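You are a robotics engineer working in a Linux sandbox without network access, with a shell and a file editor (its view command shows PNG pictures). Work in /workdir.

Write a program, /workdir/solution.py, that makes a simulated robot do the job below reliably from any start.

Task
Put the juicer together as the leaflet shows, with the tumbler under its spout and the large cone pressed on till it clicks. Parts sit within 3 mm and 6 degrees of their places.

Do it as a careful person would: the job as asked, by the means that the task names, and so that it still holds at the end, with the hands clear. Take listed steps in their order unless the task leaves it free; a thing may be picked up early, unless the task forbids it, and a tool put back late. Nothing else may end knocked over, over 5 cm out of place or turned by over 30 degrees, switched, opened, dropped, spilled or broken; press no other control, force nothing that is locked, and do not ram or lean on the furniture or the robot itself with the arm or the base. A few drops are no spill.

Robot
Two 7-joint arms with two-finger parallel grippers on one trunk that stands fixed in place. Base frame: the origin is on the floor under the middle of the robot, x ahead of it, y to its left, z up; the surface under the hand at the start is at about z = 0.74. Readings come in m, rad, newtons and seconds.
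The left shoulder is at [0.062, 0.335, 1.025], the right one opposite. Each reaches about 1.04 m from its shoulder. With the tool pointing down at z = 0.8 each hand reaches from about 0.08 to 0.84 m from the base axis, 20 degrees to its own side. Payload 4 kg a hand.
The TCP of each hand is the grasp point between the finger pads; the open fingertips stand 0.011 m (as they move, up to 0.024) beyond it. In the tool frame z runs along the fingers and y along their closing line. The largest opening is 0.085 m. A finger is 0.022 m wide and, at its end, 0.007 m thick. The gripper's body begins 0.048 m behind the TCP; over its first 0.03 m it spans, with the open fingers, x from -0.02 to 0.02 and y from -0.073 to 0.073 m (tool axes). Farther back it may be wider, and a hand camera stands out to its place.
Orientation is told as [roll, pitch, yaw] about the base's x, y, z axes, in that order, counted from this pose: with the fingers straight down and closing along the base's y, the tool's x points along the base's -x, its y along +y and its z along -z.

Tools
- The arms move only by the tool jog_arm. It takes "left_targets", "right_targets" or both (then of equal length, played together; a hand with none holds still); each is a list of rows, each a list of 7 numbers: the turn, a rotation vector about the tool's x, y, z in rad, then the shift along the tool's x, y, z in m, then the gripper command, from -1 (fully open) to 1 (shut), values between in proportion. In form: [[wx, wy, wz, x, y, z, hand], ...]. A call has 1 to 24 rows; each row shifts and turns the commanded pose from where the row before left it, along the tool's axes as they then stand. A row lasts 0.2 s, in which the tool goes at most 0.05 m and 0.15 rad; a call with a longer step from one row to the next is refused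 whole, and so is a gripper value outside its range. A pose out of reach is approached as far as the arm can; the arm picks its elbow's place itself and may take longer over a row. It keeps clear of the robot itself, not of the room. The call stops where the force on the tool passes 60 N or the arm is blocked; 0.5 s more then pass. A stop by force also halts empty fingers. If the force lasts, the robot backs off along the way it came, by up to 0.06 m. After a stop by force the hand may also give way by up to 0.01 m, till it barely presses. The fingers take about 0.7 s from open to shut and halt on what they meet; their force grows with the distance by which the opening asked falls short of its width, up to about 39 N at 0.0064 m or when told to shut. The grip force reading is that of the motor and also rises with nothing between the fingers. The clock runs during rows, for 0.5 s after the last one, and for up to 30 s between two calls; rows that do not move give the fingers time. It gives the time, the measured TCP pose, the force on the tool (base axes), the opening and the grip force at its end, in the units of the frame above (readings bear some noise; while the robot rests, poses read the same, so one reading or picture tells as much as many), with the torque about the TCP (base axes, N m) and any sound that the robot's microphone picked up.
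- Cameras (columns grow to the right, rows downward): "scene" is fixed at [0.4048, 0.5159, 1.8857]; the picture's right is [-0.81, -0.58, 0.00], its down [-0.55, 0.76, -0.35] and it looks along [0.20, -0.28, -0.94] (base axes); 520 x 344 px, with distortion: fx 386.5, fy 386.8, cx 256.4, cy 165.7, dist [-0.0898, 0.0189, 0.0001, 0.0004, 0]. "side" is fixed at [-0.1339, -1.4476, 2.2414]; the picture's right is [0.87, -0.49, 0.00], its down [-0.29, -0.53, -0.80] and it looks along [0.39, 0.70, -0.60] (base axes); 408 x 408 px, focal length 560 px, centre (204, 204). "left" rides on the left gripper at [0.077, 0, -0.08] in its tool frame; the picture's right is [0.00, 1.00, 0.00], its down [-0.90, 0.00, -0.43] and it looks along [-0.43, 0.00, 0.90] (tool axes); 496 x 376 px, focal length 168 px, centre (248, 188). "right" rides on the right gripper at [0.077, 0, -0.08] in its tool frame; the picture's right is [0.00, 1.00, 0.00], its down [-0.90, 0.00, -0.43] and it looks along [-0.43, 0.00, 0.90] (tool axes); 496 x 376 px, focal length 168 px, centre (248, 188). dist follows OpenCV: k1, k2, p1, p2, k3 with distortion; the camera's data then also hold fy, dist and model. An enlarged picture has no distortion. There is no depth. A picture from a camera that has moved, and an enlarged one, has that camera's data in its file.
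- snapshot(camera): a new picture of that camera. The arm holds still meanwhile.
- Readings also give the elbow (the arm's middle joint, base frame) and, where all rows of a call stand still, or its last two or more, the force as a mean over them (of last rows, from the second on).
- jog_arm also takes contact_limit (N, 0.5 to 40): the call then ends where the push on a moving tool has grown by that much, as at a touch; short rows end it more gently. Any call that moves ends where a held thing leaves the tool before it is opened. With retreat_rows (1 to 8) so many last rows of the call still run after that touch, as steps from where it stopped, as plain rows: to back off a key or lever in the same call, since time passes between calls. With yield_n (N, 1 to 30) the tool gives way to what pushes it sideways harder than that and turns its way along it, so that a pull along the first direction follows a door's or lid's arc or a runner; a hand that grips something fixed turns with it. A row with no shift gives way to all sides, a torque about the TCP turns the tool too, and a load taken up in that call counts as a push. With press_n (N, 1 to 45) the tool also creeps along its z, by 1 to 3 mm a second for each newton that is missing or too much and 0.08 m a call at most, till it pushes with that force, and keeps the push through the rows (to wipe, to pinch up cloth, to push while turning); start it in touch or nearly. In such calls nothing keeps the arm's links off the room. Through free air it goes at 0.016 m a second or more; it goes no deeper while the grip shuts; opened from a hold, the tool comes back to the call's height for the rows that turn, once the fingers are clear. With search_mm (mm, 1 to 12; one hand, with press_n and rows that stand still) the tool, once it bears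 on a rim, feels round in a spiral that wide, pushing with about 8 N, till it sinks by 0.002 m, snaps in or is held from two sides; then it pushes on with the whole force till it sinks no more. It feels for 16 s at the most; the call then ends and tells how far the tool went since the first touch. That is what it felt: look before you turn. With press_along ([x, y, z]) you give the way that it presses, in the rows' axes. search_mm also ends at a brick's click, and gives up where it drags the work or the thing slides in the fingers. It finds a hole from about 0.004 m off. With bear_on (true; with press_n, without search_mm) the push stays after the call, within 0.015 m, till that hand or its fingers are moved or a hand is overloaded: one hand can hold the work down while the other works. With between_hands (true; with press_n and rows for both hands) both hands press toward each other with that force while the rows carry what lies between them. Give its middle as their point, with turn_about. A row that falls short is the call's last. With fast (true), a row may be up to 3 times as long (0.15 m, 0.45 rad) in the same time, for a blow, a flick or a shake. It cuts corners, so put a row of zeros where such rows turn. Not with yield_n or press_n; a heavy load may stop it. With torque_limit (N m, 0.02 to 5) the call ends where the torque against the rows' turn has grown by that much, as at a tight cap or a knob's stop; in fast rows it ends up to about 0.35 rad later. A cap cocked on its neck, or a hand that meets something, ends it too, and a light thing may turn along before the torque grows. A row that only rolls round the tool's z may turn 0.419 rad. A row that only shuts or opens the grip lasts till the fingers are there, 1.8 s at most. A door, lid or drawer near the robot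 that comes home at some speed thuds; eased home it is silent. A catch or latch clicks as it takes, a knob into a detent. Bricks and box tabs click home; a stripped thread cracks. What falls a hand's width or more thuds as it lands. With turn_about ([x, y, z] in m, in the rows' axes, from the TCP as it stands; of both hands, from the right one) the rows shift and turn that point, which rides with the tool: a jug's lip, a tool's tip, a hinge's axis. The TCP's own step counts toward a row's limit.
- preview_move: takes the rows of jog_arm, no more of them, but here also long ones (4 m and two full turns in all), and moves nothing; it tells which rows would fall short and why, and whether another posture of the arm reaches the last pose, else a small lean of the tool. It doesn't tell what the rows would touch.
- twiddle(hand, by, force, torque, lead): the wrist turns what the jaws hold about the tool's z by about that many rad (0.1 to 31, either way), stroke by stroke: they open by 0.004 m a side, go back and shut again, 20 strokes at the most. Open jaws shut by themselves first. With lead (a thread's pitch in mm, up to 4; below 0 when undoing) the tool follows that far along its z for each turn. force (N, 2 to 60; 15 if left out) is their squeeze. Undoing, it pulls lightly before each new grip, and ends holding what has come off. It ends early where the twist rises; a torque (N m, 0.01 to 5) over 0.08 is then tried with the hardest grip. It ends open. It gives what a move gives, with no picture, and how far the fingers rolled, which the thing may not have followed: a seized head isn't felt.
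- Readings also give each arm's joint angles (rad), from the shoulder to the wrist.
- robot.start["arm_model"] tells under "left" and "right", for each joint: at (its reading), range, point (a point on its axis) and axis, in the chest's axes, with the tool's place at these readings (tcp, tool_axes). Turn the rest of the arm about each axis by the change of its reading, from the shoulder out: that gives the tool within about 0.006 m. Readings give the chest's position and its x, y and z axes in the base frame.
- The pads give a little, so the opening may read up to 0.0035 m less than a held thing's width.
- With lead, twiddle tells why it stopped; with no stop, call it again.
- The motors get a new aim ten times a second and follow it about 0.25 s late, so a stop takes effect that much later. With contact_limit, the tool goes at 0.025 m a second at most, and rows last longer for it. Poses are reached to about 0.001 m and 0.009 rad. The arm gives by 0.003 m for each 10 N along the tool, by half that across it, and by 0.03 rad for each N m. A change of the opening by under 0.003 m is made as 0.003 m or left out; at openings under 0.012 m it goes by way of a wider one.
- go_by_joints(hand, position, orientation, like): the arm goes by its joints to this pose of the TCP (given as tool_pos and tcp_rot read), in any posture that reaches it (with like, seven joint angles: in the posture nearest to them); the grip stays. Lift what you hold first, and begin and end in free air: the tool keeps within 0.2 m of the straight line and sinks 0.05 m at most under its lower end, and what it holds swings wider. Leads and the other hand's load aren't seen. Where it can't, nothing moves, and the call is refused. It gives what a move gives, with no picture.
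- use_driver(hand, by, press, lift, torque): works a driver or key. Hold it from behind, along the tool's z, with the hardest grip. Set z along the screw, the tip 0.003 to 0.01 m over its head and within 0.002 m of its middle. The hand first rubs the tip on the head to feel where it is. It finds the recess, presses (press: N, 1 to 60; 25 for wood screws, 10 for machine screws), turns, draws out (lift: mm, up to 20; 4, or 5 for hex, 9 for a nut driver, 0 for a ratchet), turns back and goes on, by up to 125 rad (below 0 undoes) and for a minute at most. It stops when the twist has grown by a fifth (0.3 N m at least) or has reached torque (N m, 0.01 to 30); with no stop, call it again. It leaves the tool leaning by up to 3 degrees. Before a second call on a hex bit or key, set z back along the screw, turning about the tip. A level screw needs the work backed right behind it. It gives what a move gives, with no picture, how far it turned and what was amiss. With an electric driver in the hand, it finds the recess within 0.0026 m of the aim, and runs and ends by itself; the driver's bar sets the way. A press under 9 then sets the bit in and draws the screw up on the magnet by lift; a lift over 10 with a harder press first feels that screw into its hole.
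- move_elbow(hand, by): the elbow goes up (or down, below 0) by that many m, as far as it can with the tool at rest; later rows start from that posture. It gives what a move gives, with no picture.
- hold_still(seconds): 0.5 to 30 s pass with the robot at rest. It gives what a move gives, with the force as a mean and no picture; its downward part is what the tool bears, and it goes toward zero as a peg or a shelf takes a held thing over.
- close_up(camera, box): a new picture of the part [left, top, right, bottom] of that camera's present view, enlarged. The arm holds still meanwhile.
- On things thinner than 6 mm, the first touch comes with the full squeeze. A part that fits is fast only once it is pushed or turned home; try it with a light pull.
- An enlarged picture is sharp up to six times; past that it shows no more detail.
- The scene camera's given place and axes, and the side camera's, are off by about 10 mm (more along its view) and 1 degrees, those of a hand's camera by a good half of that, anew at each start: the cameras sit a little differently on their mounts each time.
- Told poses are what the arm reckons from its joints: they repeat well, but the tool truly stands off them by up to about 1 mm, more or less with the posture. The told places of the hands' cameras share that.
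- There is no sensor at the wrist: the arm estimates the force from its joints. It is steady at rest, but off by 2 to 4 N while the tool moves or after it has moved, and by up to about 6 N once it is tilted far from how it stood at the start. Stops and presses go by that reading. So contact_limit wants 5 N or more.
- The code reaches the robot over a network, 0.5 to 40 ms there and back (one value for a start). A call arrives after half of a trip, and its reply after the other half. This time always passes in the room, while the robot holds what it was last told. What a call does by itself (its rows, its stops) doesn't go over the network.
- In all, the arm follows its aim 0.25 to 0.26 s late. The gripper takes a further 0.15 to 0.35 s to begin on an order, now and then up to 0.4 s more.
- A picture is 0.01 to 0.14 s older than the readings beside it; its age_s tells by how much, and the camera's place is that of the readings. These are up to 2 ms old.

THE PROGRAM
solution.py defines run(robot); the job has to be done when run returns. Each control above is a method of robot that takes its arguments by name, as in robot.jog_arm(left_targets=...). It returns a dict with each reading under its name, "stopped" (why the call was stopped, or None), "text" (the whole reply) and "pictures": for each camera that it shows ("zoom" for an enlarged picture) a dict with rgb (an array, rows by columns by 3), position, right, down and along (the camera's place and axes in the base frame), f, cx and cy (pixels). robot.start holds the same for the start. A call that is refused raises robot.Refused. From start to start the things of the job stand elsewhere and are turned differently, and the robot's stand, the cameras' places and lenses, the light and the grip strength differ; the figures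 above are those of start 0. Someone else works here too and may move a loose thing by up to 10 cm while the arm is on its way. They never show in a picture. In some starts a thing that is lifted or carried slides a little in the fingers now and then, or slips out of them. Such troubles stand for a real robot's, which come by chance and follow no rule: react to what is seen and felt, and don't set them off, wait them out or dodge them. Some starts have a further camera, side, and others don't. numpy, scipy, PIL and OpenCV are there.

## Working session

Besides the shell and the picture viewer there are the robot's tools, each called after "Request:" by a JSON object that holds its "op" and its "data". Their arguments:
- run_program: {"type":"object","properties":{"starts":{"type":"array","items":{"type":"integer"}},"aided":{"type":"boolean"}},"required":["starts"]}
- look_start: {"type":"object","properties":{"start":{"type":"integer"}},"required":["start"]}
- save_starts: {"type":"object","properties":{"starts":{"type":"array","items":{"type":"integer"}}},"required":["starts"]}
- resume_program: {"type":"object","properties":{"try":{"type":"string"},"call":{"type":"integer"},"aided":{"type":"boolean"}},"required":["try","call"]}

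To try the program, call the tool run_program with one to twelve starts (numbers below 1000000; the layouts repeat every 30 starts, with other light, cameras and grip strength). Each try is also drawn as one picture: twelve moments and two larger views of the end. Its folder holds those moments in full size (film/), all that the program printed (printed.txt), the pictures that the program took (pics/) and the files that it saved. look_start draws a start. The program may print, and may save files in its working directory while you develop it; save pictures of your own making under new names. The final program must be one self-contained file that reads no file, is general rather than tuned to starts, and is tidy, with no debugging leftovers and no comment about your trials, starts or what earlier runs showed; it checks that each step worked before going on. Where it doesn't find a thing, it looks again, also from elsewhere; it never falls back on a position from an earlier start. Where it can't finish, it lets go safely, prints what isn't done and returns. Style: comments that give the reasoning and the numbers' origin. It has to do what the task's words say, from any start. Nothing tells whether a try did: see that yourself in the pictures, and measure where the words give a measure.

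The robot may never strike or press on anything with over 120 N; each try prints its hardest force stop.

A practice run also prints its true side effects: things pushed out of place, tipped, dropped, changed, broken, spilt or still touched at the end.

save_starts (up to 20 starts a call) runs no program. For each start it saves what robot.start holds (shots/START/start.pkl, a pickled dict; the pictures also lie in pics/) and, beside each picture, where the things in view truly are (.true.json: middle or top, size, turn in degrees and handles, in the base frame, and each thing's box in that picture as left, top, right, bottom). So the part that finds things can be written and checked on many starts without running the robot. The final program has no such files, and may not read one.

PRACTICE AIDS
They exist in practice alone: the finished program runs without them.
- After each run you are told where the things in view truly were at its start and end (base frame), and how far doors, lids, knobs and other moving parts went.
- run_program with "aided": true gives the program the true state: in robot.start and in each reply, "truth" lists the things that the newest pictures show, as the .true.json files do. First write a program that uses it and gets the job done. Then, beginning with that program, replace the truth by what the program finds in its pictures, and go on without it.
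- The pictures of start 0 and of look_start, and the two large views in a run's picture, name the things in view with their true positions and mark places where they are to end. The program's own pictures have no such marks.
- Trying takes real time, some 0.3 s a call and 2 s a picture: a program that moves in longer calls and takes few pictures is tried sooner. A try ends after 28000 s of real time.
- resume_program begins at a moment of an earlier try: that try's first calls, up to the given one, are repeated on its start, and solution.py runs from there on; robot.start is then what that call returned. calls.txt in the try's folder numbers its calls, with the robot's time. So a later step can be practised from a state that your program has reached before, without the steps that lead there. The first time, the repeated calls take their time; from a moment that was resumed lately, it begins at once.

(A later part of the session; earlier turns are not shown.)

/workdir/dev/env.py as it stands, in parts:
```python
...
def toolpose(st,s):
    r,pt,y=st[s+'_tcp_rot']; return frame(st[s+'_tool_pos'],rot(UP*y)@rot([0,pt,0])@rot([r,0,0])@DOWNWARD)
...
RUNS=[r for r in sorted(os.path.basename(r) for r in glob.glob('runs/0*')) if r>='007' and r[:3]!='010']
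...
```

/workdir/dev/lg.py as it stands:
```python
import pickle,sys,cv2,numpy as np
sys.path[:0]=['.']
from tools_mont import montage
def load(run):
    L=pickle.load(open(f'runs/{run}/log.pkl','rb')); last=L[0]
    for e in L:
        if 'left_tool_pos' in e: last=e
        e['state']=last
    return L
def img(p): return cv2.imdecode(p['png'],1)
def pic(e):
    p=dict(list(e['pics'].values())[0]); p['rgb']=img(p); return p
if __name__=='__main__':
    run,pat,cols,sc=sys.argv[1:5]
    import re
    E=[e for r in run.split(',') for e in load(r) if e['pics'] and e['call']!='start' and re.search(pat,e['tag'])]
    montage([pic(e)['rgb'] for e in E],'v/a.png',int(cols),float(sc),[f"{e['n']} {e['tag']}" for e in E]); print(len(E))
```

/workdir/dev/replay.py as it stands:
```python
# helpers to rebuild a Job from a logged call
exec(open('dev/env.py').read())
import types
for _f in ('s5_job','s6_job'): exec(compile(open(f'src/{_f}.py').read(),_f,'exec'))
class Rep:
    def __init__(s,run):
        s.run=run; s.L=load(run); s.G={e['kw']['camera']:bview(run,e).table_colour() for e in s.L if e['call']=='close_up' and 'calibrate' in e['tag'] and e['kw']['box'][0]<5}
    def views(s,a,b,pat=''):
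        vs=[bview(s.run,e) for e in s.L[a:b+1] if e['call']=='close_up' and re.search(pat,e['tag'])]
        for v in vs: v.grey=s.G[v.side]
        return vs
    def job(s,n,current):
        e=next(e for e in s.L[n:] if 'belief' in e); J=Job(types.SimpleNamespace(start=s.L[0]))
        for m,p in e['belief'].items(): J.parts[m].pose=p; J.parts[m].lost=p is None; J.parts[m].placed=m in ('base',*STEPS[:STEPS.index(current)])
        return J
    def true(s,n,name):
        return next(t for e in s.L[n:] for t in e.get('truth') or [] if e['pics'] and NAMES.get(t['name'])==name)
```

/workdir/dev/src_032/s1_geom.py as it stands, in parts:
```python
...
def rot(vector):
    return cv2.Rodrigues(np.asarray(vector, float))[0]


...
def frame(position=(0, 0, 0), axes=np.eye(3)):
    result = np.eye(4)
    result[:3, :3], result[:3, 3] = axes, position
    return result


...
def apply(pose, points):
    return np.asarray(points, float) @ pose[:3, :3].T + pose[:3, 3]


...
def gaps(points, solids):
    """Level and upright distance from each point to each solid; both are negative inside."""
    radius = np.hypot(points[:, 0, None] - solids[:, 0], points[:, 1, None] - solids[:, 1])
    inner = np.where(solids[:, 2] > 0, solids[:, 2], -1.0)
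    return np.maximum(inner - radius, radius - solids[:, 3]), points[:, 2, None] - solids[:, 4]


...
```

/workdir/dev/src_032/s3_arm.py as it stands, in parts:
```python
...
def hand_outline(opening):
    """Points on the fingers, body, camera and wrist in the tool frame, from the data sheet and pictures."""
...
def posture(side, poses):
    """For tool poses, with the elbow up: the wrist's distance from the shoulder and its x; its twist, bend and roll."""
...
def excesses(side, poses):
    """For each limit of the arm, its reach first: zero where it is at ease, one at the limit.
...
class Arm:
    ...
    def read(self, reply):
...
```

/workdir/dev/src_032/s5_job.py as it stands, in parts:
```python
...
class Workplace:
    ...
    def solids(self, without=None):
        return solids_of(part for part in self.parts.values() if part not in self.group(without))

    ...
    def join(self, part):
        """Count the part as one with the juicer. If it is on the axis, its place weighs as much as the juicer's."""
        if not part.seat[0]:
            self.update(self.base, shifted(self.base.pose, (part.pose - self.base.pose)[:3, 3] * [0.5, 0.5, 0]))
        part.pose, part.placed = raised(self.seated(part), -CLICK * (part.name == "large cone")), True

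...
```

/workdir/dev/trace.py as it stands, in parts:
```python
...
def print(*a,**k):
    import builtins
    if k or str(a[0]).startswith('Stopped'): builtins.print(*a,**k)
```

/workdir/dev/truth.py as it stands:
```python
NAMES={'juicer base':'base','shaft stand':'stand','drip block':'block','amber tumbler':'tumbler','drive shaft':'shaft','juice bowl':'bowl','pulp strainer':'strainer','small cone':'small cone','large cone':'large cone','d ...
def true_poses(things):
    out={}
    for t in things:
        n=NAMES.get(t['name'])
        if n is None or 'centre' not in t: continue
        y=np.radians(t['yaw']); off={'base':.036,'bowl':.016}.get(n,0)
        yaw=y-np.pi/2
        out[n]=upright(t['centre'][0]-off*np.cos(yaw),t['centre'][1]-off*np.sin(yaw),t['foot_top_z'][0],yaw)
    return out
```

```bash
cd /workdir && t(){ awk -v a=$2 -v b=$3 '$1>=a && $1<=b' runs/$1/trace.txt | sed 's/  */ /g' | grep -v -E "examine|sight_j|confirm1 base" | cut -c1-140; echo; }; t 033_start26 180 292; t 033_start58 40 100; t 033_start54 36 50;  t 033_start54 300 346; cat dev/calls.py dev/clk.py
```

```text
 180 268.2 fit confirm1 bowl 0.84 tilt 0.0/0 err [0.4 0.4 0.0] yaw -0.0 moved [0.1 0.6 0.0]
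 180 268.2 misfit 0.19 TRUE rel [ 0.6 -0.4 105.0] yaw 0 tilt 0
 180 268.2 attend ======== strainer
 182 271.8 fit confirm1 strainer 0.78 tilt 0.0/0 err [0.1 0.8 0.0] moved [0.7 0.3 0.0]
 182 271.8 misfit 36.25 
 184 274.6 take left lean 45/45
 188 285.8 fit measure1 strainer 0.78 tilt 0.0/0 err [-0.2 0.4 0.0] moved [-0.2 -0.4 0.0]
 195 291.3 fit measure1 strainer 0.78 tilt 0.0/0 err [-0.2 0.2 0.0] moved [ 0.0 -0.2 0.0]
 196 292.8 take gap 3.6
 198 293.7 fit check_hold1 strainer 0.75 tilt 1.3/2 err [0.7 0.8 0.3] moved [-1.0 2.2 1.8]
 198 293.7 seat 
 200 299.9 fit check_hold1 strainer 0.73 tilt 0.5/1 err [ 1.5 -0.2 -0.5] moved [ 0.3 -0.0 0.0]
 201 299.9 work_in TRUE rel [ 1.1 0.1 185.0] yaw 137 tilt 1
 208 341.2 lower 9.8 F [-0.3 0.4 6.9] searched
 209 341.2 fit check_hold1 strainer 0.74 tilt 4.7/4 err [ 1.2 -0.1 -0.6] moved [0.2 3.1 0.7]
 210 342.5 TROUBLE in work_in it does not go down
 211 342.5 set_down 
 213 348.1 fit check_hold1 strainer 0.77 tilt 0.3/1 err [ 1.2 0.3 -0.2] moved [-0.1 0.1 0.0]
 215 351.4 lower 0.1 F [ 0.4 -1.8 2.3] 
 219 356.7 attend ======== bowl
 228 378.5 fit confirm1 bowl 0.56 tilt 0.0/5 err [ 1.1 1.9 -7.0] yaw 1.9 moved [1.2 0.9 0.0]
 230 383.1 fit confirm2 bowl 0.83 tilt 5.5/5 err [ 0.5 0.6 -1.0] yaw 0.6 moved [-1.4 0.6 4.7]
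 230 383.1 misfit 1.25 TRUE rel [ -0.0 0.7 103.0] yaw -8 tilt 5
 234 396.8 take left lean 15/11
 239 407.7 fit measure1 bowl 0.81 tilt 5.5/5 err [ 0.5 0.3 -1.0] yaw 0.6 moved [-0.0 -0.2 0.0]
 246 412.9 fit measure1 bowl 0.72 tilt 5.5/5 err [ 0.6 0.3 -1.0] yaw 0.6 moved [ 0.2 -0.0 0.0]
 247 414.9 take gap 30.4
 249 418.3 fit check_hold1 bowl 0.74 tilt 5.5/5 err [ 0.3 0.7 -0.6] yaw 0.6 moved [ 0.1 -0.0 1.0]
 249 418.3 seat 
 251 419.9 fit check_hold1 bowl 0.75 tilt 0.3/0 err [ 0.4 -0.0 -0.7] yaw 0.2 moved [-0.0 -0.0 0.0]
 252 419.9 work_in TRUE rel [ -1.6 0.1 187.0] yaw 0 tilt 0
 256 429.1 lower -0.4 F [0.0 0.8 0.5] 
 256 429.1 work_in [-1.2 -0.2 -0.4]
 264 435.9 fit confirm1 bowl 0.83 tilt 0.0/0 err [-0.7 0.0 0.0] yaw -0.0 moved [-1.3 -0.4 0.0]
 264 435.9 misfit 0.20 TRUE rel [ -0.6 0.4 105.0] yaw 0 tilt 0
 266 439.7 fit confirm1 strainer 0.89 tilt 0.0/0 err [ 0.3 0.1 -0.0] moved [-1.7 1.1 0.0]
 266 439.7 misfit 34.73 
 268 444.3 take left lean 10/10
 271 448.2 fit measure1 strainer 0.81 tilt 0.0/0 err [-0.1 0.0 0.0] moved [-0.4 -0.1 0.0]
 277 452.2 fit measure1 strainer 0.81 tilt 0.0/0 err [-0.1 0.1 0.0] moved [-0.0 0.1 0.0]
 278 453.7 take gap 3.6
 280 455.4 fit check_hold1 strainer 0.76 tilt 0.1/0 err [-1.1 0.4 0.1] moved [ 0.0 -0.9 0.0]
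 280 455.4 seat 
 282 461.7 fit check_hold1 strainer 0.78 tilt 0.8/1 err [-0.0 0.9 -0.4] moved [-0.0 -0.1 -0.6]
 283 461.7 work_in TRUE rel [ 0.1 -0.1 185.0] yaw 106 tilt 1
 287 469.9 lower -0.0 F [ 0.5 -0.2 0.5] 
 287 469.9 work_in [ 0.8 0.4 -0.0]

 41 109.1 attend ======== block
 45 120.7 fit confirm1 block 0.77 tilt 0.0/0 err [-0.9 1.9 0.0] yaw 0.1 moved [-0.1 0.4 0.0]
 45 120.7 misfit 96.48 
 45 120.7 plan_relay right cost 5.5 lean 45 goal [500.0 290.0 740.0] tilt 0
 45 120.7 take right lean 45/45
 49 132.8 fit measure1 block 0.82 tilt 0.0/0 err [-0.4 1.1 0.0] yaw 0.1 moved [ 0.5 -0.8 0.0]
 56 138.3 fit measure1 block 0.82 tilt 0.0/0 err [-0.8 1.1 0.0] yaw 0.1 moved [-0.4 -0.0 0.0]
 57 140.3 take gap 54.0
 59 141.2 fit check_hold1 block 0.80 tilt 0.0/0 err [-0.2 1.1 0.3] yaw 0.1 moved [0.1 0.2 0.0]
 59 141.2 set_down 
 61 150.7 TROUBLE in set_down the right arm did not arrive: it fell short
 62 150.7 set_down 
 63 152.3 TROUBLE in set_down the right arm did not arrive: it fell short
 63 152.3 set_down 
 64 153.6 TROUBLE in set_down the right arm did not arrive: it fell short
 65 156.3 lower 226.9 F [ 1.9 -2.7 0.6] 
 70 166.5 unwind right
 76 180.8 fit confirm1 block 0.76 tilt 0.9/0 err [0.2 0.4 0.6] yaw -0.1 moved [0.4 0.1 0.0]
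 78 183.7 fit confirm2 block 0.79 tilt 0.9/0 err [-0.1 0.0 0.6] yaw 0.0 moved [ 0.1 -0.3 0.0]
 78 183.7 misfit 52.01 
 82 197.0 take left lean -5/-5
 85 201.2 fit measure1 block 0.81 tilt 0.0/0 err [0.4 0.1 0.0] yaw 0.0 moved [0.5 0.1 0.0]
 92 206.3 fit measure1 block 0.82 tilt 0.0/0 err [0.2 0.1 0.0] yaw 0.0 moved [-0.2 -0.0 0.0]
 93 208.1 take gap 54.0
 95 209.0 fit check_hold1 block 0.81 tilt 0.1/0 err [ 0.3 -0.2 0.2] yaw 0.0 moved [ 0.1 -0.1 0.0]
 95 209.0 seat 
 97 214.5 fit check_hold1 block 0.88 tilt 0.3/0 err [ 0.1 0.1 -0.5] yaw -0.3 moved [ 0.0 -0.1 0.0]
 99 216.2 work_in TRUE rel [130.4 -0.2 34.0] yaw 180 tilt 0

 39 103.8 find_sag left -0.2
 39 103.8 attend ======== base
 41 105.4 attend ======== block
 43 109.0 fit confirm1 block 0.90 tilt 0.0/0 err [0.1 0.9 0.0] yaw -0.3 moved [-1.0 0.6 0.0]
 43 109.0 misfit 80.97 
 48 123.1 fit confirm2 base 0.08 tilt 0.0/0 err [-65.2 23.7 -0.0] yaw 2.4 moved [ 5.3 -7.9 0.0]
 48 123.1 look_round [690.1 51.0 740.0] 0.2

 305 475.2 fit confirm1 large cone 0.64 tilt 0.0/0 err [-0.4 -0.7 -0.0] moved [-1.1 0.1 0.0]
 309 485.7 fit confirm2 large cone 0.64 tilt 0.0/0 err [ 0.3 -0.2 -0.0] moved [-0.4 0.5 0.0]
 312 495.5 fit confirm3 large cone 0.68 tilt 0.0/0 err [-0.6 -1.2 -0.0] moved [-1.4 -0.5 0.0]
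 312 495.5 misfit 0.22 TRUE rel [ 0.9 -0.4 138.0] yaw -30 tilt 0
 312 495.5 click 
 333 520.5 STOP stopped in row 1 (left hand): the arm was blocked; the commanded pose is now the measured one
 343 529.8 TROUBLE in click it did not click

exec(open('dev/env.py').read())
L=load(sys.argv[1])
for e in L[int(sys.argv[2]):int(sys.argv[3])+1]:
    kw=e['kw']; s=next((k[:-8] for k in kw if k.endswith('_targets')),kw.get('hand'))
    if not s: print(e['n'],e['call'],e['tag'][-50:]); continue
    rows=np.array(kw.get(s+'_targets',[[0]*7]))
    print(e['n'],e['t'],e['call'][:3],s[0],len(rows),'sum',rows[:,3:6].sum(0)*1e3,np.degrees(rows[:,:3].sum(0)),'pos',np.array(e[s+'_tool_pos'])*1e3,'rot',np.degrees(e[s+'_tcp_rot']),'F',np.array(e[s+'_wrist_force']),'gap',e[s+'_finger_gap'],{k:v for k,v in kw.items() if 'targ' not in k and k!='press_along'},(e['stopped'] or '')[:70],e.get('heard') or '', np.round(e[s+'_joint angles'],1) if len(sys.argv)>4 else '')
exec(open('dev/env.py').read())
for run in sorted(os.path.basename(r) for p in sys.argv[1:] for r in glob.glob(f'runs/{p}*')):
    L=load(run); E=[e for e in L if 'click' in e['tag'] and e['call']=='jog_arm']
    if not E: continue
    E=[e for i,e in enumerate(E) if e['n']-E[0]['n']<=i+3]
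    k=next(i for i,e in enumerate(E) if 'contact_limit' in e['kw']); s=next(x for x in E[k]['kw'] if 'targ' in x)[:-8]
    f0=np.array(E[k-1][s+'_wrist_force']); T=toolpose(E[k],s)
    print(run,s[0],'lean %.0f'%np.degrees(np.arccos(-T[2,2])),' '.join(f"{e[s+'_tool_pos'][2]*1e3-950:.1f}:{e[s+'_wrist_force'][2]-f0[2]:.0f}"+('*' if e.get('heard') else '') for e in E[k:-2]), 'lat',np.array(E[-3][s+'_wrist_force'])[:2], (toolpose(E[-3],s)-T)[:2,3]*1e3, E[-3][s+'_finger_gap'])
```

```bash
cd /workdir && python dev/calls.py 033_start54 314 343 j | cut -c1-230; python dev/calls.py 033_start54 474 512 j | cut -c1-200 | tail -16; python dev/calls.py 033_start58 57 72 j | cut -c1-250;  python dev/calls.py 033_start26 201 210 j | cut -c1-250
```

```text
314 503.5 jog l 1 sum [0.0 0.0 0.0] [0.0 0.0 0.0] pos [ 796.6   20.9 1004.0] rot [  0.0  29.8 149.8] F [-0.4  3.6 -0.7] gap 0.0 {}   [ 0.3  0.9 -0.2  0.7  0.1  1.0  0.1]
315 504.6 jog l 2 sum [-14.0   0.0  24.2] [-0.0 -0.0 -0.0] pos [796.9  20.3 976.7] rot [  0.0  29.9 149.8] F [-0.2  2.2  0.2] gap 0.0 {}   [ 0.3  0.9 -0.2  0.8  0.1  0.9  0.1]
316 505.3 jog l 1 sum [-0.4  1.1  0.4] [ 0.1  0.1 -0.2] pos [795.8  20.4 975.3] rot [  0.0  29.8 149.8] F [-0.2  2.7 -0.2] gap 0.0 {}   [ 0.3  0.9 -0.2  0.8  0.1  0.9  0.1]
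317 506.2 jog l 1 sum [ 0.6  0.3 -0.2] [ 0.1  0.1 -0.1] pos [796.0  19.7 976.6] rot [  0.0  29.9 150.3] F [-0.7  2.8 -0.7] gap 0.0 {}   [ 0.3  0.9 -0.2  0.8  0.1  0.9  0.1]
318 506.9 jog l 1 sum [0.0 0.1 0.2] [-0.0  0.0  0.1] pos [795.9  19.7 976.3] rot [  0.0  29.8 150.3] F [-0.7  2.8 -0.7] gap 0.0 {}   [ 0.3  0.9 -0.2  0.8  0.1  0.9  0.1]
319 509.9 jog l 11 sum [-10.0   0.0  17.3] [-0.0  0.0 -0.0] pos [796.8  18.7 964.4] rot [  0.0  30.4 150.3] F [-1.3  2.6  1.3] gap 0.0 {'contact_limit': 8} stopped in row 11 (left hand): the force on the tool changed by as muc  [ 
320 510.6 jog l 1 sum [-1.8 -0.1  2.4] [0.0 0.0 0.0] pos [796.2  19.8 964.2] rot [  0.3  30.2 150.5] F [-1.0  2.6  4.1] gap 0.0 {}   [ 0.3  0.9 -0.2  0.8  0.1  0.9  0.1]
321 511.4 jog l 1 sum [-1.4  0.1  2.6] [0.0 0.0 0.0] pos [796.7  19.4 963.8] rot [  0.2  30.4 150.5] F [-1.7  3.5  7.2] gap 0.0 {}   [ 0.3  0.9 -0.2  0.8  0.1  0.9  0.1]
322 512.1 jog l 1 sum [-1.6  0.1  2.5] [0.0 0.0 0.0] pos [796.9  18.7 963.0] rot [  0.2  30.7 150.4] F [-2.5  2.8  9.3] gap 0.0 {}   [ 0.3  0.9 -0.2  0.8  0.1  0.9  0.1]
323 512.8 jog l 1 sum [-1.8 -0.1  2.4] [0.0 0.0 0.0] pos [797.1  18.9 962.0] rot [  0.2  30.8 150.4] F [-2.6  3.0  9.8] gap 0.0 {}   [ 0.3  0.9 -0.2  0.8  0.1  0.9  0.1]
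324 513.5 jog l 1 sum [-1.8  0.0  2.4] [0.0 0.0 0.0] pos [797.1  19.0 961.4] rot [  0.2  31.0 150.4] F [-1.7  3.4 10.7] gap 0.0 {}   [ 0.3  0.9 -0.2  0.8  0.1  0.9  0.1]
325 514.2 jog l 1 sum [-1.8  0.0  2.4] [0.0 0.0 0.0] pos [797.0  18.5 960.2] rot [  0.1  31.3 150.4] F [-1.4  3.1 11.7] gap 0.0 {}   [ 0.3  0.9 -0.2  0.8  0.1  0.8  0.1]
326 515.0 jog l 1 sum [-1.8 -0.1  2.4] [0.0 0.0 0.0] pos [796.3  19.4 958.8] rot [  0.1  31.5 150.4] F [-2.4  3.1 14.1] gap 0.0 {}   [ 0.3  0.9 -0.2  0.9  0.1  0.8  0.1]
327 515.7 jog l 1 sum [-1.5  0.0  2.6] [0.0 0.0 0.0] pos [797.0  18.8 958.6] rot [  0.1  31.6 150.4] F [-2.7  3.3 16.4] gap 0.0 {}   [ 0.3  0.9 -0.2  0.9  0.1  0.8  0.1]
328 516.4 jog l 1 sum [-1.8 -0.0  2.4] [0.0 0.0 0.0] pos [796.9  19.0 958.4] rot [  0.0  31.9 150.4] F [-2.6  3.0 17.0] gap 0.0 {}   [ 0.3  0.9 -0.2  0.9  0.1  0.8  0.1]
329 517.1 jog l 1 sum [-1.7 -0.0  2.5] [0.0 0.0 0.0] pos [796.9  19.1 958.3] rot [  0.0  32.1 150.4] F [-3.6  3.4 19.8] gap 0.0 {}   [ 0.3  0.9 -0.2  0.9  0.1  0.8  0.1]
330 517.9 jog l 1 sum [-1.7  0.0  2.5] [0.0 0.0 0.0] pos [796.9  19.0 958.2] rot [  0.0  32.3 150.3] F [-4.6  3.7 22.3] gap 0.0 {}   [ 0.3  0.9 -0.2  0.9  0.1  0.8  0.1]
331 518.6 jog l 1 sum [-1.7 -0.0  2.5] [0.0 0.0 0.0] pos [796.6  18.7 958.1] rot [ -0.1  32.6 150.3] F [-4.1  4.9 25.0] gap 0.0 {}   [ 0.3  0.9 -0.2  0.9  0.1  0.8  0.1]
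332 519.3 jog l 1 sum [-1.7 -0.1  2.5] [0.0 0.0 0.0] pos [796.8  18.6 957.8] rot [ -0.1  32.8 150.3] F [-6.0  5.1 28.3] gap 0.0 {}   [ 0.3  0.9 -0.2  0.9  0.1  0.8  0.1]
333 520.5 jog l 1 sum [-1.8 -0.1  2.4] [0.0 0.0 0.0] pos [797.3  19.0 959.1] rot [ -0.1  33.1 150.3] F [-4.0  4.0  2.7] gap 0.0 {} stopped in row 1 (left hand): the arm was blocked; the commanded pose   [ 0.3  0.9 -0.2  0.9  0.1  
334 521.3 jog l 1 sum [-1.9  0.1  2.3] [0.0 0.0 0.0] pos [797.7  18.8 958.9] rot [ -0.2  33.4 150.3] F [-4.0  4.5  5.1] gap 0.0 {}   [ 0.3  0.9 -0.2  0.9  0.1  0.8  0.1]
335 522.0 jog l 1 sum [-2.1  0.1  2.2] [0.0 0.0 0.0] pos [797.3  18.4 958.3] rot [ -0.2  33.7 150.3] F [-3.7  4.4  7.3] gap 0.0 {}   [ 0.3  0.9 -0.2  0.9  0.1  0.7  0.1]
336 522.7 jog l 1 sum [-2.0 -0.1  2.3] [0.0 0.0 0.0] pos [796.9  18.8 958.1] rot [ -0.2  33.9 150.3] F [-3.2  4.4  9.7] gap 0.0 {}   [ 0.3  0.9 -0.2  0.9  0.1  0.7  0.1]
337 523.4 jog l 1 sum [-1.9 -0.1  2.4] [0.0 0.0 0.0] pos [797.1  18.8 958.0] rot [ -0.2  34.2 150.2] F [-3.2  5.3 11.6] gap 0.0 {}   [ 0.3  0.9 -0.2  0.9  0.1  0.7  0.1]
338 524.1 jog l 1 sum [-1.9 -0.0  2.3] [0.0 0.0 0.0] pos [797.2  18.7 957.9] rot [ -0.3  34.4 150.2] F [-4.9  5.9 14.8] gap 0.0 {}   [ 0.3  0.9 -0.2  0.9  0.1  0.7  0.1]
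339 524.9 jog l 1 sum [-2.0 -0.0  2.3] [0.0 0.0 0.0] pos [796.9  18.6 957.8] rot [ -0.4  34.6 150.2] F [-5.6  5.5 17.3] gap 0.0 {}   [ 0.3  0.9 -0.2  1.0  0.1  0.7  0.1]
340 525.6 jog l 1 sum [-1.9 -0.1  2.3] [0.0 0.0 0.0] pos [796.6  19.0 957.7] rot [ -0.4  34.9 150.2] F [-5.9  5.1 20.1] gap 0.0 {}   [ 0.3  0.9 -0.2  1.0  0.1  0.7  0.1]
341 526.3 jog l 1 sum [-1.8 -0.0  2.4] [0.0 0.0 0.0] pos [796.6  19.0 957.6] rot [ -0.4  35.1 150.2] F [-7.4  5.6 22.9] gap 0.0 {}   [ 0.3  0.9 -0.2  1.0  0.1  0.7  0.1]
342 528.2 jog l 7 sum [ 37.9   0.4 -57.8] [-0.3 -3.1  0.2] pos [ 796.2   19.0 1002.5] rot [ -0.1  29.9 149.9] F [-0.8  2.3 -1.8] gap 0.0 {}   [ 0.3  0.9 -0.2  0.7  0.1  1.0  0.1]
343 529.8 jog l 1 sum [0.0 0.0 0.0] [0.0 0.0 0.0] pos [ 796.1   18.7 1002.3] rot [ -0.1  29.9 149.9] F [-0.4  2.4 -2.0] gap 0.0851 {}   [ 0.3  0.9 -0.2  0.7  0.1  1.0  0.1]
497 744.4 jog l 1 sum [-1.8  0.0  2.4] [0.0 0.0 0.0] pos [799.4  19.6 959.5] rot [ -0.1  32.1 149.7] F [-1.7  3.8 22.8] gap 0.0 {}   [ 0.4  0.9  0.1  0.9 -0.2  0.8  0.3]
498 745.1 jog l 1 sum [-1.9  0.1  2.4] [0.0 0.0 0.0] pos [799.3  19.6 959.2] rot [ -0.1  32.3 149.7] F [-2.4  4.4 24.1] gap 0.0 {}   [ 0.4  0.9  0.1  0.9 -0.2  0.8  0.3]
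499 745.8 jog l 1 sum [-1.9  0.1  2.4] [0.0 0.0 0.0] pos [798.1  20.3 958.8] rot [ -0.1  32.4 149.8] F [-5.3  5.6 26.3] gap 0.0 {}  snap [ 0.4  0.9  0.1  0.9 -0.2  0.8  0.3]
500 748.0 jog l 8 sum [ 41.0   0.0 -64.6] [ 0.0 -0.3 -0.2] pos [ 797.4   20.2 1004.4] rot [  0.2  29.8 150.4] F [-1.1  2.9 -0.6] gap 0.0 {}   [ 0.4  0.9  0.1  0.7 -0.2  1.0  0.2]
501 749.5 jog l 1 sum [0.0 0.0 0.0] [0.0 0.0 0.0] pos [ 797.4   20.2 1004.2] rot [  0.2  29.8 150.4] F [-1.1  2.9 -0.4] gap 0.0851 {}   [ 0.4  0.9  0.1  0.7 -0.2  1.0  0.2]
502 753.6 jog l 14 sum [-102.2 -434.3   78.5] [ 30.5  -3.4 -68.6] pos [693.7 477.1 880.1] rot [  -0.3   25.1 -135.2] F [-0.4  2.0  1.1] gap 0.0851 {}   [ 0.2  0.8  0.6  1.4 -0.2  0.6 -0.5]
503 755.1 jog l 1 sum [1.6 0.4 2.5] [-0.2  0.4 -0.2] pos [695.6 479.1 877.8] rot [   0.1   25.5 -134.6] F [-1.1  3.0  1.3] gap 0.0851 {}   [ 0.2  0.8  0.6  1.4 -0.2  0.6 -0.5]
504 close_up /attend:cover/examine:cover/confirm:cover
505 757.7 jog l 9 sum [-110.8 -145.3 -227.1] [ -5.2 -24.7  23.8] pos [ 479.2  498.9 1078.9] rot [  -0.2    0.0 -158.6] F [-0.7  1.9  0.2] gap 0.0851 {}   [-0.1  0.3  0.4  1.4 -0.1  1.5  0.1]
506 761.7 jog l 17 sum [  3.6 146.4 190.9] [  -6.6   22.0 -104.4] pos [673.5 473.3 900.6] rot [ 24.9   9.5 -52.3] F [-0.8  2.9  0.5] gap 0.0851 {}   [ 0.4  0.8  0.9  1.4 -0.4  0.8 -1.8]
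507 close_up /attend:cover/examine:cover/confirm:cover
508 766.1 jog l 17 sum [  17.1 -144.3 -192.0] [  6.6 -22.0 104.4] pos [ 478.9  498.9 1080.0] rot [  -0.1    0.4 -158.5] F [-0.4  1.5  0.1] gap 0.0851 {}   [-0.1  0.3  0.4  1.4 -0.1  1.5  0.1]
509 769.6 jog l 15 sum [230.6 426.5 191.9] [-10.6  22.2  51.2] pos [732.3  37.0 975.8] rot [ -0.2  25.6 150.4] F [-1.8  3.7  0.4] gap 0.0851 {}   [ 0.4  0.8  0.1  1.0 -0.2  0.9  0.2]
510 close_up /attend:cover/examine:base/confirm:base
511 close_up /attend:cover/measure:large cone
512 772.3 jog l 1 sum [0.0 0.0 0.0] [0.0 0.0 0.0] pos [731.7  37.5 975.2] rot [ -0.1  25.7 150.4] F [-1.4  3.8  0.5] gap 0.0439 {}   [ 0.4  0.8  0.1  1.0 -0.2  0.9  0.2]
57 140.3 jog r 1 sum [0.0 0.0 0.0] [0.0 0.0 0.0] pos [852.7   6.1 768.5] rot [  -0.2   45.2 -122.0] F [ 0.5 -1.0 -0.2] gap 0.054 {}   [ 0.0  1.4 -0.7  0.7  0.1  0.6  1.0]
58 141.2 jog r 2 sum [ 5.7  0.0 -5.7] [0.0 0.0 0.0] pos [853.4   6.8 775.8] rot [  -0.2   45.2 -122.0] F [ 0.3 -1.2 -0.8] gap 0.054 {}   [ 0.0  1.4 -0.7  0.7  0.1  0.6  1.0]
59 close_up /attend:block/check_hold:block
60 147.9 jog r 24 sum [ 150.8 -327.7   13.6] [ 72.8  -0.2 -72.3] pos [488.9  31.1 875.2] rot [ -0.2  45.3 -19.5] F [ 2.3 -2.3 -1.9] gap 0.054 {}   [ 0.2  1.3 -0.9  0.6  0.2  1.8  2.1]
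61 150.7 jog r 24 sum [ -63.4 -131.3  -31.0] [ 108.4   -0.5 -107.8] pos [411.7  -3.1 831.5] rot [-0.6 44.7 49.6] F [ 1.2 -2.2 -1.8] gap 0.054 {}   [ 0.7  1.3 -0.5  0.6  0.4  2.0  3.1]
62 close_up /attend:block/back_off:block/glance:block
63 152.3 jog r 18 sum [ -97.9 -173.2  -28.4] [ 70.6  -0.2 -70.9] pos [416.6   0.3 802.3] rot [-0.5 44.2 56.1] F [ 1.0 -2.2 -1.2] gap 0.054 {}   [ 0.7  1.4 -0.7  0.6  0.7  2.0  3.1]
64 153.6 jog r 23 sum [-132.3 -178.1 -102.9] [ 87.2  -0.1 -87.7] pos [415.2   4.3 792.3] rot [-0.5 44.1 58.4] F [ 1.0 -2.0 -2.9] gap 0.054 {}   [ 0.7  1.4 -0.8  0.6  0.7  2.0  3.1]
65 156.3 jog r 24 sum [-49.7   0.5  51.3] [ 0.0  0.0 -0.0] pos [415.9   4.4 769.2] rot [-0.5 44.3 58.4] F [ 1.9 -2.7  0.6] gap 0.054 {'contact_limit': 8} stopped in row 11 (right hand): the force on the tool changed by as mu  [ 0.7  1.4 -0.7  0.6  0.
66 157.4 jog r 1 sum [0.0 0.0 0.0] [0.0 0.0 0.0] pos [415.8   4.4 769.1] rot [-1.0 44.0 58.1] F [ 1.2 -3.1  0.3] gap 0.0616 {}   [ 0.7  1.4 -0.7  0.6  0.7  2.0  3.1]
67 158.5 jog r 3 sum [ 8.4 -0.1 -8.6] [-0.0 -0.0  0.0] pos [415.8   4.2 780.4] rot [-1.0 43.9 58.1] F [ 1.2 -3.8 -2.4] gap 0.0616 {}   [ 0.7  1.4 -0.8  0.6  0.7  2.0  3.1]
68 159.6 jog r 3 sum [ 19.9   4.8 -25.2] [ 0.0 -0.0  0.0] pos [413.1   7.5 802.1] rot [-1.0 43.9 58.1] F [ 1.7 -3.2 -1.6] gap 0.0616 {}   [ 0.7  1.4 -0.8  0.6  0.7  2.1  3.1]
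69 160.7 jog r 1 sum [0.0 0.0 0.0] [0.0 0.0 0.0] pos [413.0   7.5 802.0] rot [-1.0 43.9 58.1] F [ 1.8 -3.3 -1.7] gap 0.0852 {}   [ 0.7  1.4 -0.8  0.6  0.7  2.1  3.1]
70 166.5 jog r 24 sum [-150.7 -203.6  -71.7] [-18.8  -3.7 156.5] pos [ 525.8 -227.1  962.2] rot [ -6.8 -15.7 -97.1] F [ 0.1 -1.6 -1.4] gap 0.0852 {}   [ 0.2  0.6 -0.3  1.3  0.3  1.5  0.9]
71 168.2 jog r 6 sum [ -31.7  -13.3 -112.1] [ 0.0 -0.0  0.0] pos [ 525.7 -226.8 1078.9] rot [ -6.8 -15.7 -96.9] F [ 0.9 -1.1 -2.8] gap 0.0852 {}   [ 0.2  0.6 -0.3  1.0  0.3  1.8  1.0]
72 171.8 go_ r 1 sum [0.0 0.0 0.0] [0.0 0.0 0.0] pos [ 480.3 -500.4 1080.4] rot [  0.1   0.0 158.8] F [ 1.5 -2.0  0.1] gap 0.0852 {'hand': 'right', 'position': [0.48, -0.5, 1.08], 'orientation': [0, 0, 2.771592653589793], 'like': [-0.37, 0.4, 0, 1.3,
201 close_up ttend:strainer/seat:strainer/sight_juicer:strainer
202 301.2 jog l 1 sum [-0.0  0.3 -0.0] [-0.0 -0.0 -0.0] pos [657.5 176.4 977.7] rot [ 1.7 44.9 93.2] F [ 0.9 -2.5 -0.5] gap 0.0036 {}   [-0.6  1.1 -1.2  1.1  0.3  1.2  1.2]
203 302.0 jog l 1 sum [-1.0 -0.4 -0.3] [-0.1  0.5  0.2] pos [657.6 177.1 976.7] rot [ 1.6 45.7 92.8] F [ 0.5 -1.6 -0.1] gap 0.0036 {}   [-0.6  1.1 -1.2  1.1  0.3  1.2  1.3]
204 302.7 jog l 1 sum [ 0.1 -0.1 -0.3] [ 0.0 -0.1 -0.1] pos [657.6 177.4 976.5] rot [ 1.6 45.6 92.8] F [ 0.7 -1.3  0.3] gap 0.0036 {}   [-0.6  1.1 -1.2  1.1  0.3  1.2  1.3]
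205 303.4 jog l 1 sum [ 0.2 -0.1 -0.1] [ 0.0 -0.1 -0.0] pos [657.7 177.3 977.5] rot [ 1.6 45.6 92.8] F [ 1.0 -1.4 -0.6] gap 0.0036 {}   [-0.6  1.1 -1.2  1.1  0.3  1.2  1.3]
206 307.4 jog l 23 sum [-48.4  -1.4  47.7] [ 0.0 -0.0  0.0] pos [658.9 176.1 933.1] rot [ 1.0 45.5 92.4] F [ 1.1 -2.1  1.9] gap 0.0036 {'contact_limit': 8} stopped in row 18 (left hand): the force on the tool changed by as muc  [-0.6  1.2 -1.2  1.2  
207 324.6 jog l 3 sum [0.0 0.0 0.0] [0.0 0.0 0.0] pos [655.3 172.9 930.4] rot [ 1.1 45.8 92.3] F [ 2.5 -3.9  6.2] gap 0.0036 {'press_n': 10, 'search_mm': 4}   [-0.6  1.2 -1.2  1.2  0.3  1.1  1.3]
208 341.2 jog l 3 sum [0.0 0.0 0.0] [0.0 0.0 0.0] pos [658.6 170.5 930.5] rot [ 1.0 45.2 93.6] F [-0.3  0.4  6.9] gap 0.0036 {'press_n': 10, 'search_mm': 4}   [-0.6  1.2 -1.2  1.2  0.3  1.1  1.3]
209 close_up seat:strainer/work_in:strainer/check_hold:strainer
210 342.5 jog l 1 sum [ 2.8  0.0 -2.8] [-0.0  0.0 -0.0] pos [658.7 170.6 930.7] rot [ 1.3 45.2 93.7] F [0.8 0.1 1.6] gap 0.0036 {}   [-0.6  1.2 -1.2  1.2  0.3  1.1  1.3]
```

```bash
cd /workdir && cat > /tmp/q.py <<'EOF'
exec(open('dev/env.py').read())
L=load('033_start26')
for e in L[178:215]:
    for t in e.get('truth') or []:
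        if e['pics'] and t['name']=='juice bowl': print(e['n'],t['centre'],t['yaw'],t['tilt'],t['foot_top_z'])
EOF
python /tmp/q.py; awk '$1>=200 && $1<=201' runs/033_start26/trace.txt | sed 's/  */ /g'; cat > dev/clk2.py <<'EOF'
exec(open('dev/env.py').read())
R=[]
for run in [r for r in RUNS if r>=sys.argv[1] and os.path.exists(f'runs/{r}/log.pkl')]:
    L=load(run); E=[e for e in L if 'click' in e['tag'] and e['call']=='jog_arm']
    if not E: continue
    E=[e for i,e in enumerate(E) if e['n']-E[0]['n']<=i+3]
    try: k=next(i for i,e in enumerate(E) if 'contact_limit' in e['kw'])
    except StopIteration: continue
    s=next(x for x in E[k]['kw'] if 'targ' in x)[:-8]
    f0=E[k-1][s+'_wrist_force'][2]; T=toolpose(E[k],s)
    j=next((i for i,e in enumerate(E) if e.get('heard')),None)
    F=max(e[s+'_wrist_force'][2]-f0 for e in E[k:(j or 99)+1])
    R.append((round(np.degrees(np.arccos(-T[2,2]))/5)*5,round(F),None if j is None else j-k,any('blocked' in str(e['stopped']) for e in E),run))
for lean in range(0,35,5):
    print(lean,' '.join(f'{f}/{n}'+'B'*b for l,f,n,b,r in sorted(R,key=lambda r:r[1]) if l==lean))
EOF
python dev/clk2.py 021
```

```text
179 [0.705, 0.173, 0.869] -103.0 0 [0.845, 0.893]
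180 [0.705, 0.173, 0.869] -103.0 0 [0.845, 0.893]
182 [0.705, 0.173, 0.869] -103.0 0 [0.845, 0.893]
184 [0.705, 0.173, 0.869] -103.0 0 [0.845, 0.893]
188 [0.7, 0.176, 0.883] -105.0 3 [0.855, 0.911]
189 [0.7, 0.176, 0.883] -105.0 3 [0.855, 0.911]
195 [0.7, 0.176, 0.883] -105.0 3 [0.855, 0.911]
198 [0.7, 0.176, 0.883] -105.0 3 [0.855, 0.911]
200 [0.7, 0.176, 0.883] -105.0 3 [0.854, 0.911]
201 [0.7, 0.176, 0.883] -105.0 3 [0.854, 0.911]
209 [0.706, 0.173, 0.876] -111.0 6 [0.841, 0.912]
211 [0.706, 0.173, 0.876] -111.0 6 [0.841, 0.912]
213 [0.706, 0.174, 0.876] -111.0 5 [0.843, 0.909]
 200 299.9 fit check_hold1 strainer 0.73 tilt 0.5/1 err [ 1.5 -0.2 -0.5] moved [ 0.3 -0.0 0.0]
 201 299.9 work_in TRUE rel [ 1.1 0.1 185.0] yaw 137 tilt 1
0 18/4 19/5 19/4 23/5 24/5 25/5 26/5 26/6 27/7 30/7 30/7 32/7 33/8 37/8 38/10
5 18/5 18/5 21/6 21/6 22/4 23/7 26/7 26/7 33/9
10 16/5 16/5 16/3 16/3 16/5 16/5 18/6 19/4 19/4 19/5 19/6 20/6 20/6 20/6 20/6 20/4 20/4 22/7 22/5 23/7 23/7 23/6 23/7 24/6 24/6 25/7 25/7 25/6 26/8 26/6 26/8 26/8 26/8 27/8 27/9 27/8 27/9 28/9 28/9 28/9 28/9 28/9 29/8 29/8 30/9 31/9 31/9 31/9 31/10 31/9 31/10 32/10 32/8 32/10 33/10 33/10 34/10 35/10 35/11
15 16/6 16/5 17/6 18/4 18/6 20/7 20/7 20/6 22/7 22/7 22/7 23/8 24/6 24/6 25/9 26/9 26/9 26/9 26/9 27/9 27/9 28/9 29/9 30/10 33/11 37/12
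20 19/6 20/5 22/6 22/8 27/8 27/7 28/10 28/10 30/10B 32/11 32/12 34/12
25 
30 29/NoneB
```

```bash
cd /workdir && python dev/calls.py 033_start26 181 199 j | cut -c1-230; cat dev/t_route.py; cat > /tmp/q.py <<'EOF'
exec(open('dev/replay.py').read())
R=Rep('033_start26'); J=R.job(184,'strainer'); L=R.L
sol=J.solids()
aim=toolpose(L[185],'left')
for e in L[186:188]:
    for r in e['kw']['left_targets']:
        aim=aim@frame(r[3:6],rot(r[:3])); o=hand_outline(.022); P=apply(aim,o); l,a=gaps(P,sol); d=np.hypot(np.maximum(l,0),np.maximum(a,0)); i=d.min(1).argmin()
        print(aim[:3,3]*1e3,aim[:3,2]*10,f'{d.min()*1e3:.0f}',o[i]*1e3,np.array(posture('left',aim))*[1e3,1e3,1,1,1],excesses('left',aim).max().round(2))
    print('->',np.array(e['left_elbow'])*1e3)
EOF
python /tmp/q.py
```

```text
181 271.8 jog l 9 sum [155.5  22.8 212.3] [-1.4 13.2 15.9] pos [891.4  76.7 856.0] rot [ -9.2  37.2 145.1] F [-0.6  0.0  0.8] gap 0.0852 {}   [ 0.2  1.2 -0.4  0.8  0.5  0.6  0.0]
182 close_up /attend:strainer/examine:strainer/confirm:strainer
183 274.6 jog l 9 sum [-178.0  -13.0 -217.9] [  1.4 -13.2 -15.9] pos [643.7 188.1 945.3] rot [ -0.3  25.4 164.8] F [0.7 0.2 0.3] gap 0.0852 {}   [-0.0  0.5 -0.4  1.6  0.4  0.6 -0.3]
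184 close_up /attend:strainer/examine:base/confirm:base
185 277.3 jog l 1 sum [0.0 0.0 0.0] [0.0 0.0 0.0] pos [644.4 188.1 946.5] rot [ -0.3  25.3 164.8] F [-0.7 -1.2  0.9] gap 0.0216 {}   [-0.0  0.5 -0.4  1.6  0.4  0.6 -0.3]
186 280.0 jog l 11 sum [-114.5 -302.9 -185.8] [  7.8 -23.8 -36.2] pos [ 479.7  499.6 1082.1] rot [   0.0    0.1 -159.0] F [ 1.3 -1.6 -1.2] gap 0.0216 {}   [-0.6  0.4 -0.3  1.3  0.1  1.5 -0.1]
187 285.8 jog l 19 sum [266.9 399.5 431.4] [-18.8  39.3  51.2] pos [877.4  29.2 824.5] rot [  0.0  44.8 150.0] F [ 0.1 -0.4  1.4] gap 0.0216 {}   [ 0.1  1.2 -0.4  0.9  0.4  0.3  0.1]
188 close_up /attend:strainer/take:strainer/measure:strainer
189 close_up /attend:strainer/take:strainer/glance
190 287.7 jog l 2 sum [-0.0  0.5 28.0] [0.0 0.0 0.0] pos [894.1  18.3 804.5] rot [  0.1  44.8 150.0] F [-1.2  1.4 -0.1] gap 0.0216 {}   [ 0.2  1.3 -0.4  0.8  0.4  0.4  0.1]
191 288.4 jog l 1 sum [ 2.7 -0.0  0.2] [0.1 0.2 0.0] pos [896.7  16.9 805.9] rot [  0.1  44.8 150.0] F [-1.1 -0.5  1.3] gap 0.0216 {}   [ 0.2  1.3 -0.4  0.8  0.4  0.4  0.1]
192 289.1 jog l 1 sum [-0.2  0.0 -0.5] [0.1 0.1 0.0] pos [895.7  17.4 806.9] rot [  0.0  44.8 150.0] F [-1.0 -0.5  0.2] gap 0.0216 {}   [ 0.2  1.3 -0.4  0.8  0.4  0.4  0.1]
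193 289.8 jog l 1 sum [-0.1  0.0  0.2] [-0.0  0.1  0.0] pos [895.7  17.3 806.8] rot [  0.0  44.8 150.0] F [-1.0 -0.6  0.1] gap 0.0216 {}   [ 0.2  1.3 -0.4  0.8  0.4  0.4  0.1]
194 291.3 jog l 5 sum [ 0.0  0.0 20.0] [-0.0 -0.0  0.0] pos [908.2  10.0 792.0] rot [ -0.2  45.1 149.9] F [ 0.2 -0.3  0.7] gap 0.0216 {'contact_limit': 10}   [ 0.2  1.3 -0.4  0.7  0.4  0.4  0.1]
195 close_up /attend:strainer/take:strainer/measure:strainer
196 292.8 jog l 1 sum [0.0 0.0 0.0] [0.0 0.0 0.0] pos [908.2  10.3 791.8] rot [  0.0  45.1 149.9] F [ 0.1 -0.4  0.4] gap 0.0036 {}   [ 0.2  1.3 -0.4  0.7  0.4  0.4  0.1]
197 293.7 jog l 2 sum [ 5.7  0.0 -5.7] [-0.0  0.0 -0.0] pos [908.0  10.8 800.2] rot [ -0.1  45.1 149.9] F [-0.9 -1.2 -1.9] gap 0.0036 {}   [ 0.2  1.3 -0.4  0.7  0.3  0.4  0.1]
198 close_up /attend:strainer/check_hold:strainer
199 299.9 jog l 23 sum [ -61.0  148.0 -308.7] [-42.0  -0.3  40.3] pos [657.4 176.8 977.9] rot [ 1.7 44.9 93.2] F [ 1.2 -2.2  0.1] gap 0.0036 {}   [-0.6  1.1 -1.2  1.1  0.2  1.2  1.3]
exec(open('dev/replay.py').read())
if len(sys.argv)>2: exec(open(f'dev/src_{sys.argv[2]}/s3_arm.py').read())
def signed(points,solids):
    level,above=gaps(points,solids)
    return np.where((level<0)&(above<0),np.maximum(level,above),np.hypot(np.maximum(level,0),np.maximum(above,0))).min()
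for run in [r for r in RUNS if re.search(sys.argv[1],r)]:
    R=Rep(run); out=[]
    C=[e for e in R.L if e['call']=='close_up' and 'check_hold' in e['tag']]
    for e,f in zip(C,C[1:]):
        if 'seat' in e['tag'] or 'set_down' in e['tag'] or 'seat' not in f['tag'] or f['n']-e['n']>6: continue
        name=e['tag'].split(':')[-1]; J=R.job(e['n'],name); s=e['kw']['camera']; arm=J.arms[s]; arm.read(e['state']); arm.aim=arm.pose
        arm.load=J.parts[name]; arm.hold=inv(arm.pose)@arm.load.pose; arm.opening=0
        goal=toolpose(f['state'],s); S=J.solids(arm.load); t0=time.time()
        path=arm.route(goal,S,HOVER if arm.load.seat[0] else .02); dt=time.time()-t0
        rows=[arm.aim]+spaced([arm.aim]+path+[goal],.02)+[goal]*2
        fine=[toward(a,b,k/4) for a,b in zip(rows,rows[1:]) for k in range(4)]
        p=fine[0]; O=arm.outline(); c=[]
        for q in fine:
            p=toward(p,q,1-np.exp(-.05/.2)); c.append(signed(apply(p,O),S))
        ln=sum(apart(a,b) for a,b in zip(rows,rows[1:]))
        out.append(f'{name[:2]} {min(c)*1e3:.0f}@{np.argmin(c)/len(c):.1f}/{ln*100:.0f}cm/{dt:.1f}s')
    print(run[-8:],' '.join(out),flush=True)
[637.4 201.5 952.3] [ 4.0 -1.0 -9.1] 38 [-11.0  11.0  24.6] [510.9 514.7  -0.0   0.6  -0.0] 0.0
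[620.9 232.8 966.0] [ 3.6 -0.9 -9.3] 60 [11.0 18.0 24.6] [510.6 510.5  -0.1   0.7  -0.0] 0.0
[604.4 264.1 979.6] [ 3.2 -0.8 -9.5] 88 [11.0 18.0 24.6] [512.5 506.6  -0.1   0.8  -0.0] 0.0
[587.9 295.5 993.3] [ 2.7 -0.7 -9.6] 121 [11.0 18.0 24.6] [516.4 502.8  -0.1   0.9  -0.0] 0.0
[ 571.5  326.8 1007.0] [ 2.3 -0.6 -9.7] 155 [11.0 18.0 24.6] [522.3 499.3  -0.1   1.0  -0.0] 0.0
[ 555.0  358.1 1020.6] [ 1.9 -0.5 -9.8] 191 [11.0 18.0 24.6] [529.9 495.8  -0.1   1.1  -0.0] 0.0
[ 538.5  389.5 1034.3] [ 1.5 -0.4 -9.9] 228 [11.0 18.0 24.6] [539.1 492.5  -0.1   1.2  -0.0] 0.0
[ 522.0  420.8 1047.9] [ 1.1 -0.2 -9.9] 251 [-11.0 -18.0  24.6] [549.8 489.3  -0.0   1.3  -0.0] 0.0
[ 505.5  452.2 1061.6] [  0.6  -0.1 -10.0] 254 [-11.0 -18.0  24.6] [561.7 486.1  -0.0   1.3  -0.0] 0.0
[ 489.1  483.5 1075.2] [  0.2  -0.0 -10.0] 263 [  0.0 -18.0  24.6] [574.8 483.0  -0.0   1.4  -0.0] 0.0
[ 480.8  499.2 1082.1] [ -0.0   0.1 -10.0] 270 [ 11.0 -18.0  24.6] [581.7 481.5   0.0   1.5   0.0] 0.0
-> [ 178.0  414.9 1419.9]
[ 492.6  485.1 1074.4] [  0.2  -0.1 -10.0] 262 [  0.0 -18.0  24.6] [578.2 487.0  -0.0   1.4  -0.0] 0.0
[ 516.2  457.1 1059.2] [  0.6  -0.3 -10.0] 251 [-11.0 -18.0  24.6] [571.8 498.2  -0.0   1.4  -0.0] 0.0
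[ 539.9  429.1 1043.9] [ 1.0 -0.5 -9.9] 246 [-11.0 -18.0  24.6] [566.3 509.4  -0.1   1.3  -0.0] 0.0
[ 563.5  401.1 1028.6] [ 1.4 -0.8 -9.9] 220 [11.0 18.0 24.6] [562.0 520.6  -0.1   1.2  -0.0] 0.0
[ 587.1  373.1 1013.4] [ 1.8 -1.0 -9.8] 181 [11.0 18.0 24.6] [558.9 531.9  -0.1   1.1  -0.1] 0.0
[610.7 345.1 998.1] [ 2.2 -1.2 -9.7] 142 [11.0 18.0 24.6] [557.1 543.4  -0.2   1.0  -0.1] 0.0
[634.3 317.1 982.8] [ 2.6 -1.4 -9.6] 105 [11.0 18.0 24.6] [556.8 555.0  -0.2   1.0  -0.1] 0.0
[657.9 289.1 967.6] [ 2.9 -1.7 -9.4] 70 [11.0 18.0 24.6] [558.1 566.8  -0.2   0.9  -0.2] 0.0
[681.5 261.1 952.3] [ 3.3 -1.9 -9.2] 38 [-11.0  18.0  24.6] [561.1 578.7  -0.3   0.8  -0.2] 0.0
[705.1 233.0 937.0] [ 3.7 -2.1 -9.1] 16 [-11.0 -11.0  24.6] [565.9 590.9  -0.3   0.7  -0.2] 0.0
[727.7 206.2 943.9] [ 4.0 -2.3 -8.9] 13 [-11.0  18.0  24.6] [579.0 602.9  -0.3   0.7  -0.3] 0.0
[748.6 181.4 932.7] [ 4.3 -2.5 -8.7] 16 [-11.0  11.0  12.6] [586.3 614.1  -0.3   0.6  -0.3] 0.0
[772.1 153.5 933.4] [ 4.7 -2.7 -8.4] 12 [-11.0 -18.0  24.6] [599.7 627.0  -0.3   0.6  -0.3] 0.0
[793.2 128.5 918.9] [ 5.0 -2.9 -8.2] 15 [-11.0 -20.7  12.6] [608.8 638.8  -0.4   0.6  -0.4] 0.16
[812.3 105.9 894.4] [ 5.3 -3.0 -8.0] 17 [-17.0 -41.2 -28.0] [616.2 649.8  -0.4   0.5  -0.4] 0.39
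[831.9  82.6 870.9] [ 5.5 -3.2 -7.7] 12 [-38.0 -60.0 -80.0] [626.5 661.2  -0.4   0.4  -0.5] 0.59
[852.5  58.2 856.8] [ 5.8 -3.3 -7.5] 12 [ -41.0  -55.7 -103.3] [640.9 673.6  -0.4   0.4  -0.5] 0.71
[872.8  34.1 841.7] [ 6.0 -3.5 -7.2] 15 [ -44.0  -51.3 -126.7] [656.4 686.0  -0.4   0.4  -0.6] 0.8
[878.5  27.4 825.0] [ 6.1 -3.5 -7.1] 6 [ -47.0  -47.0 -150.0] [660.6 689.6  -0.5   0.3  -0.6] 0.88
-> [ 445.0  277.8 1185.9]
```

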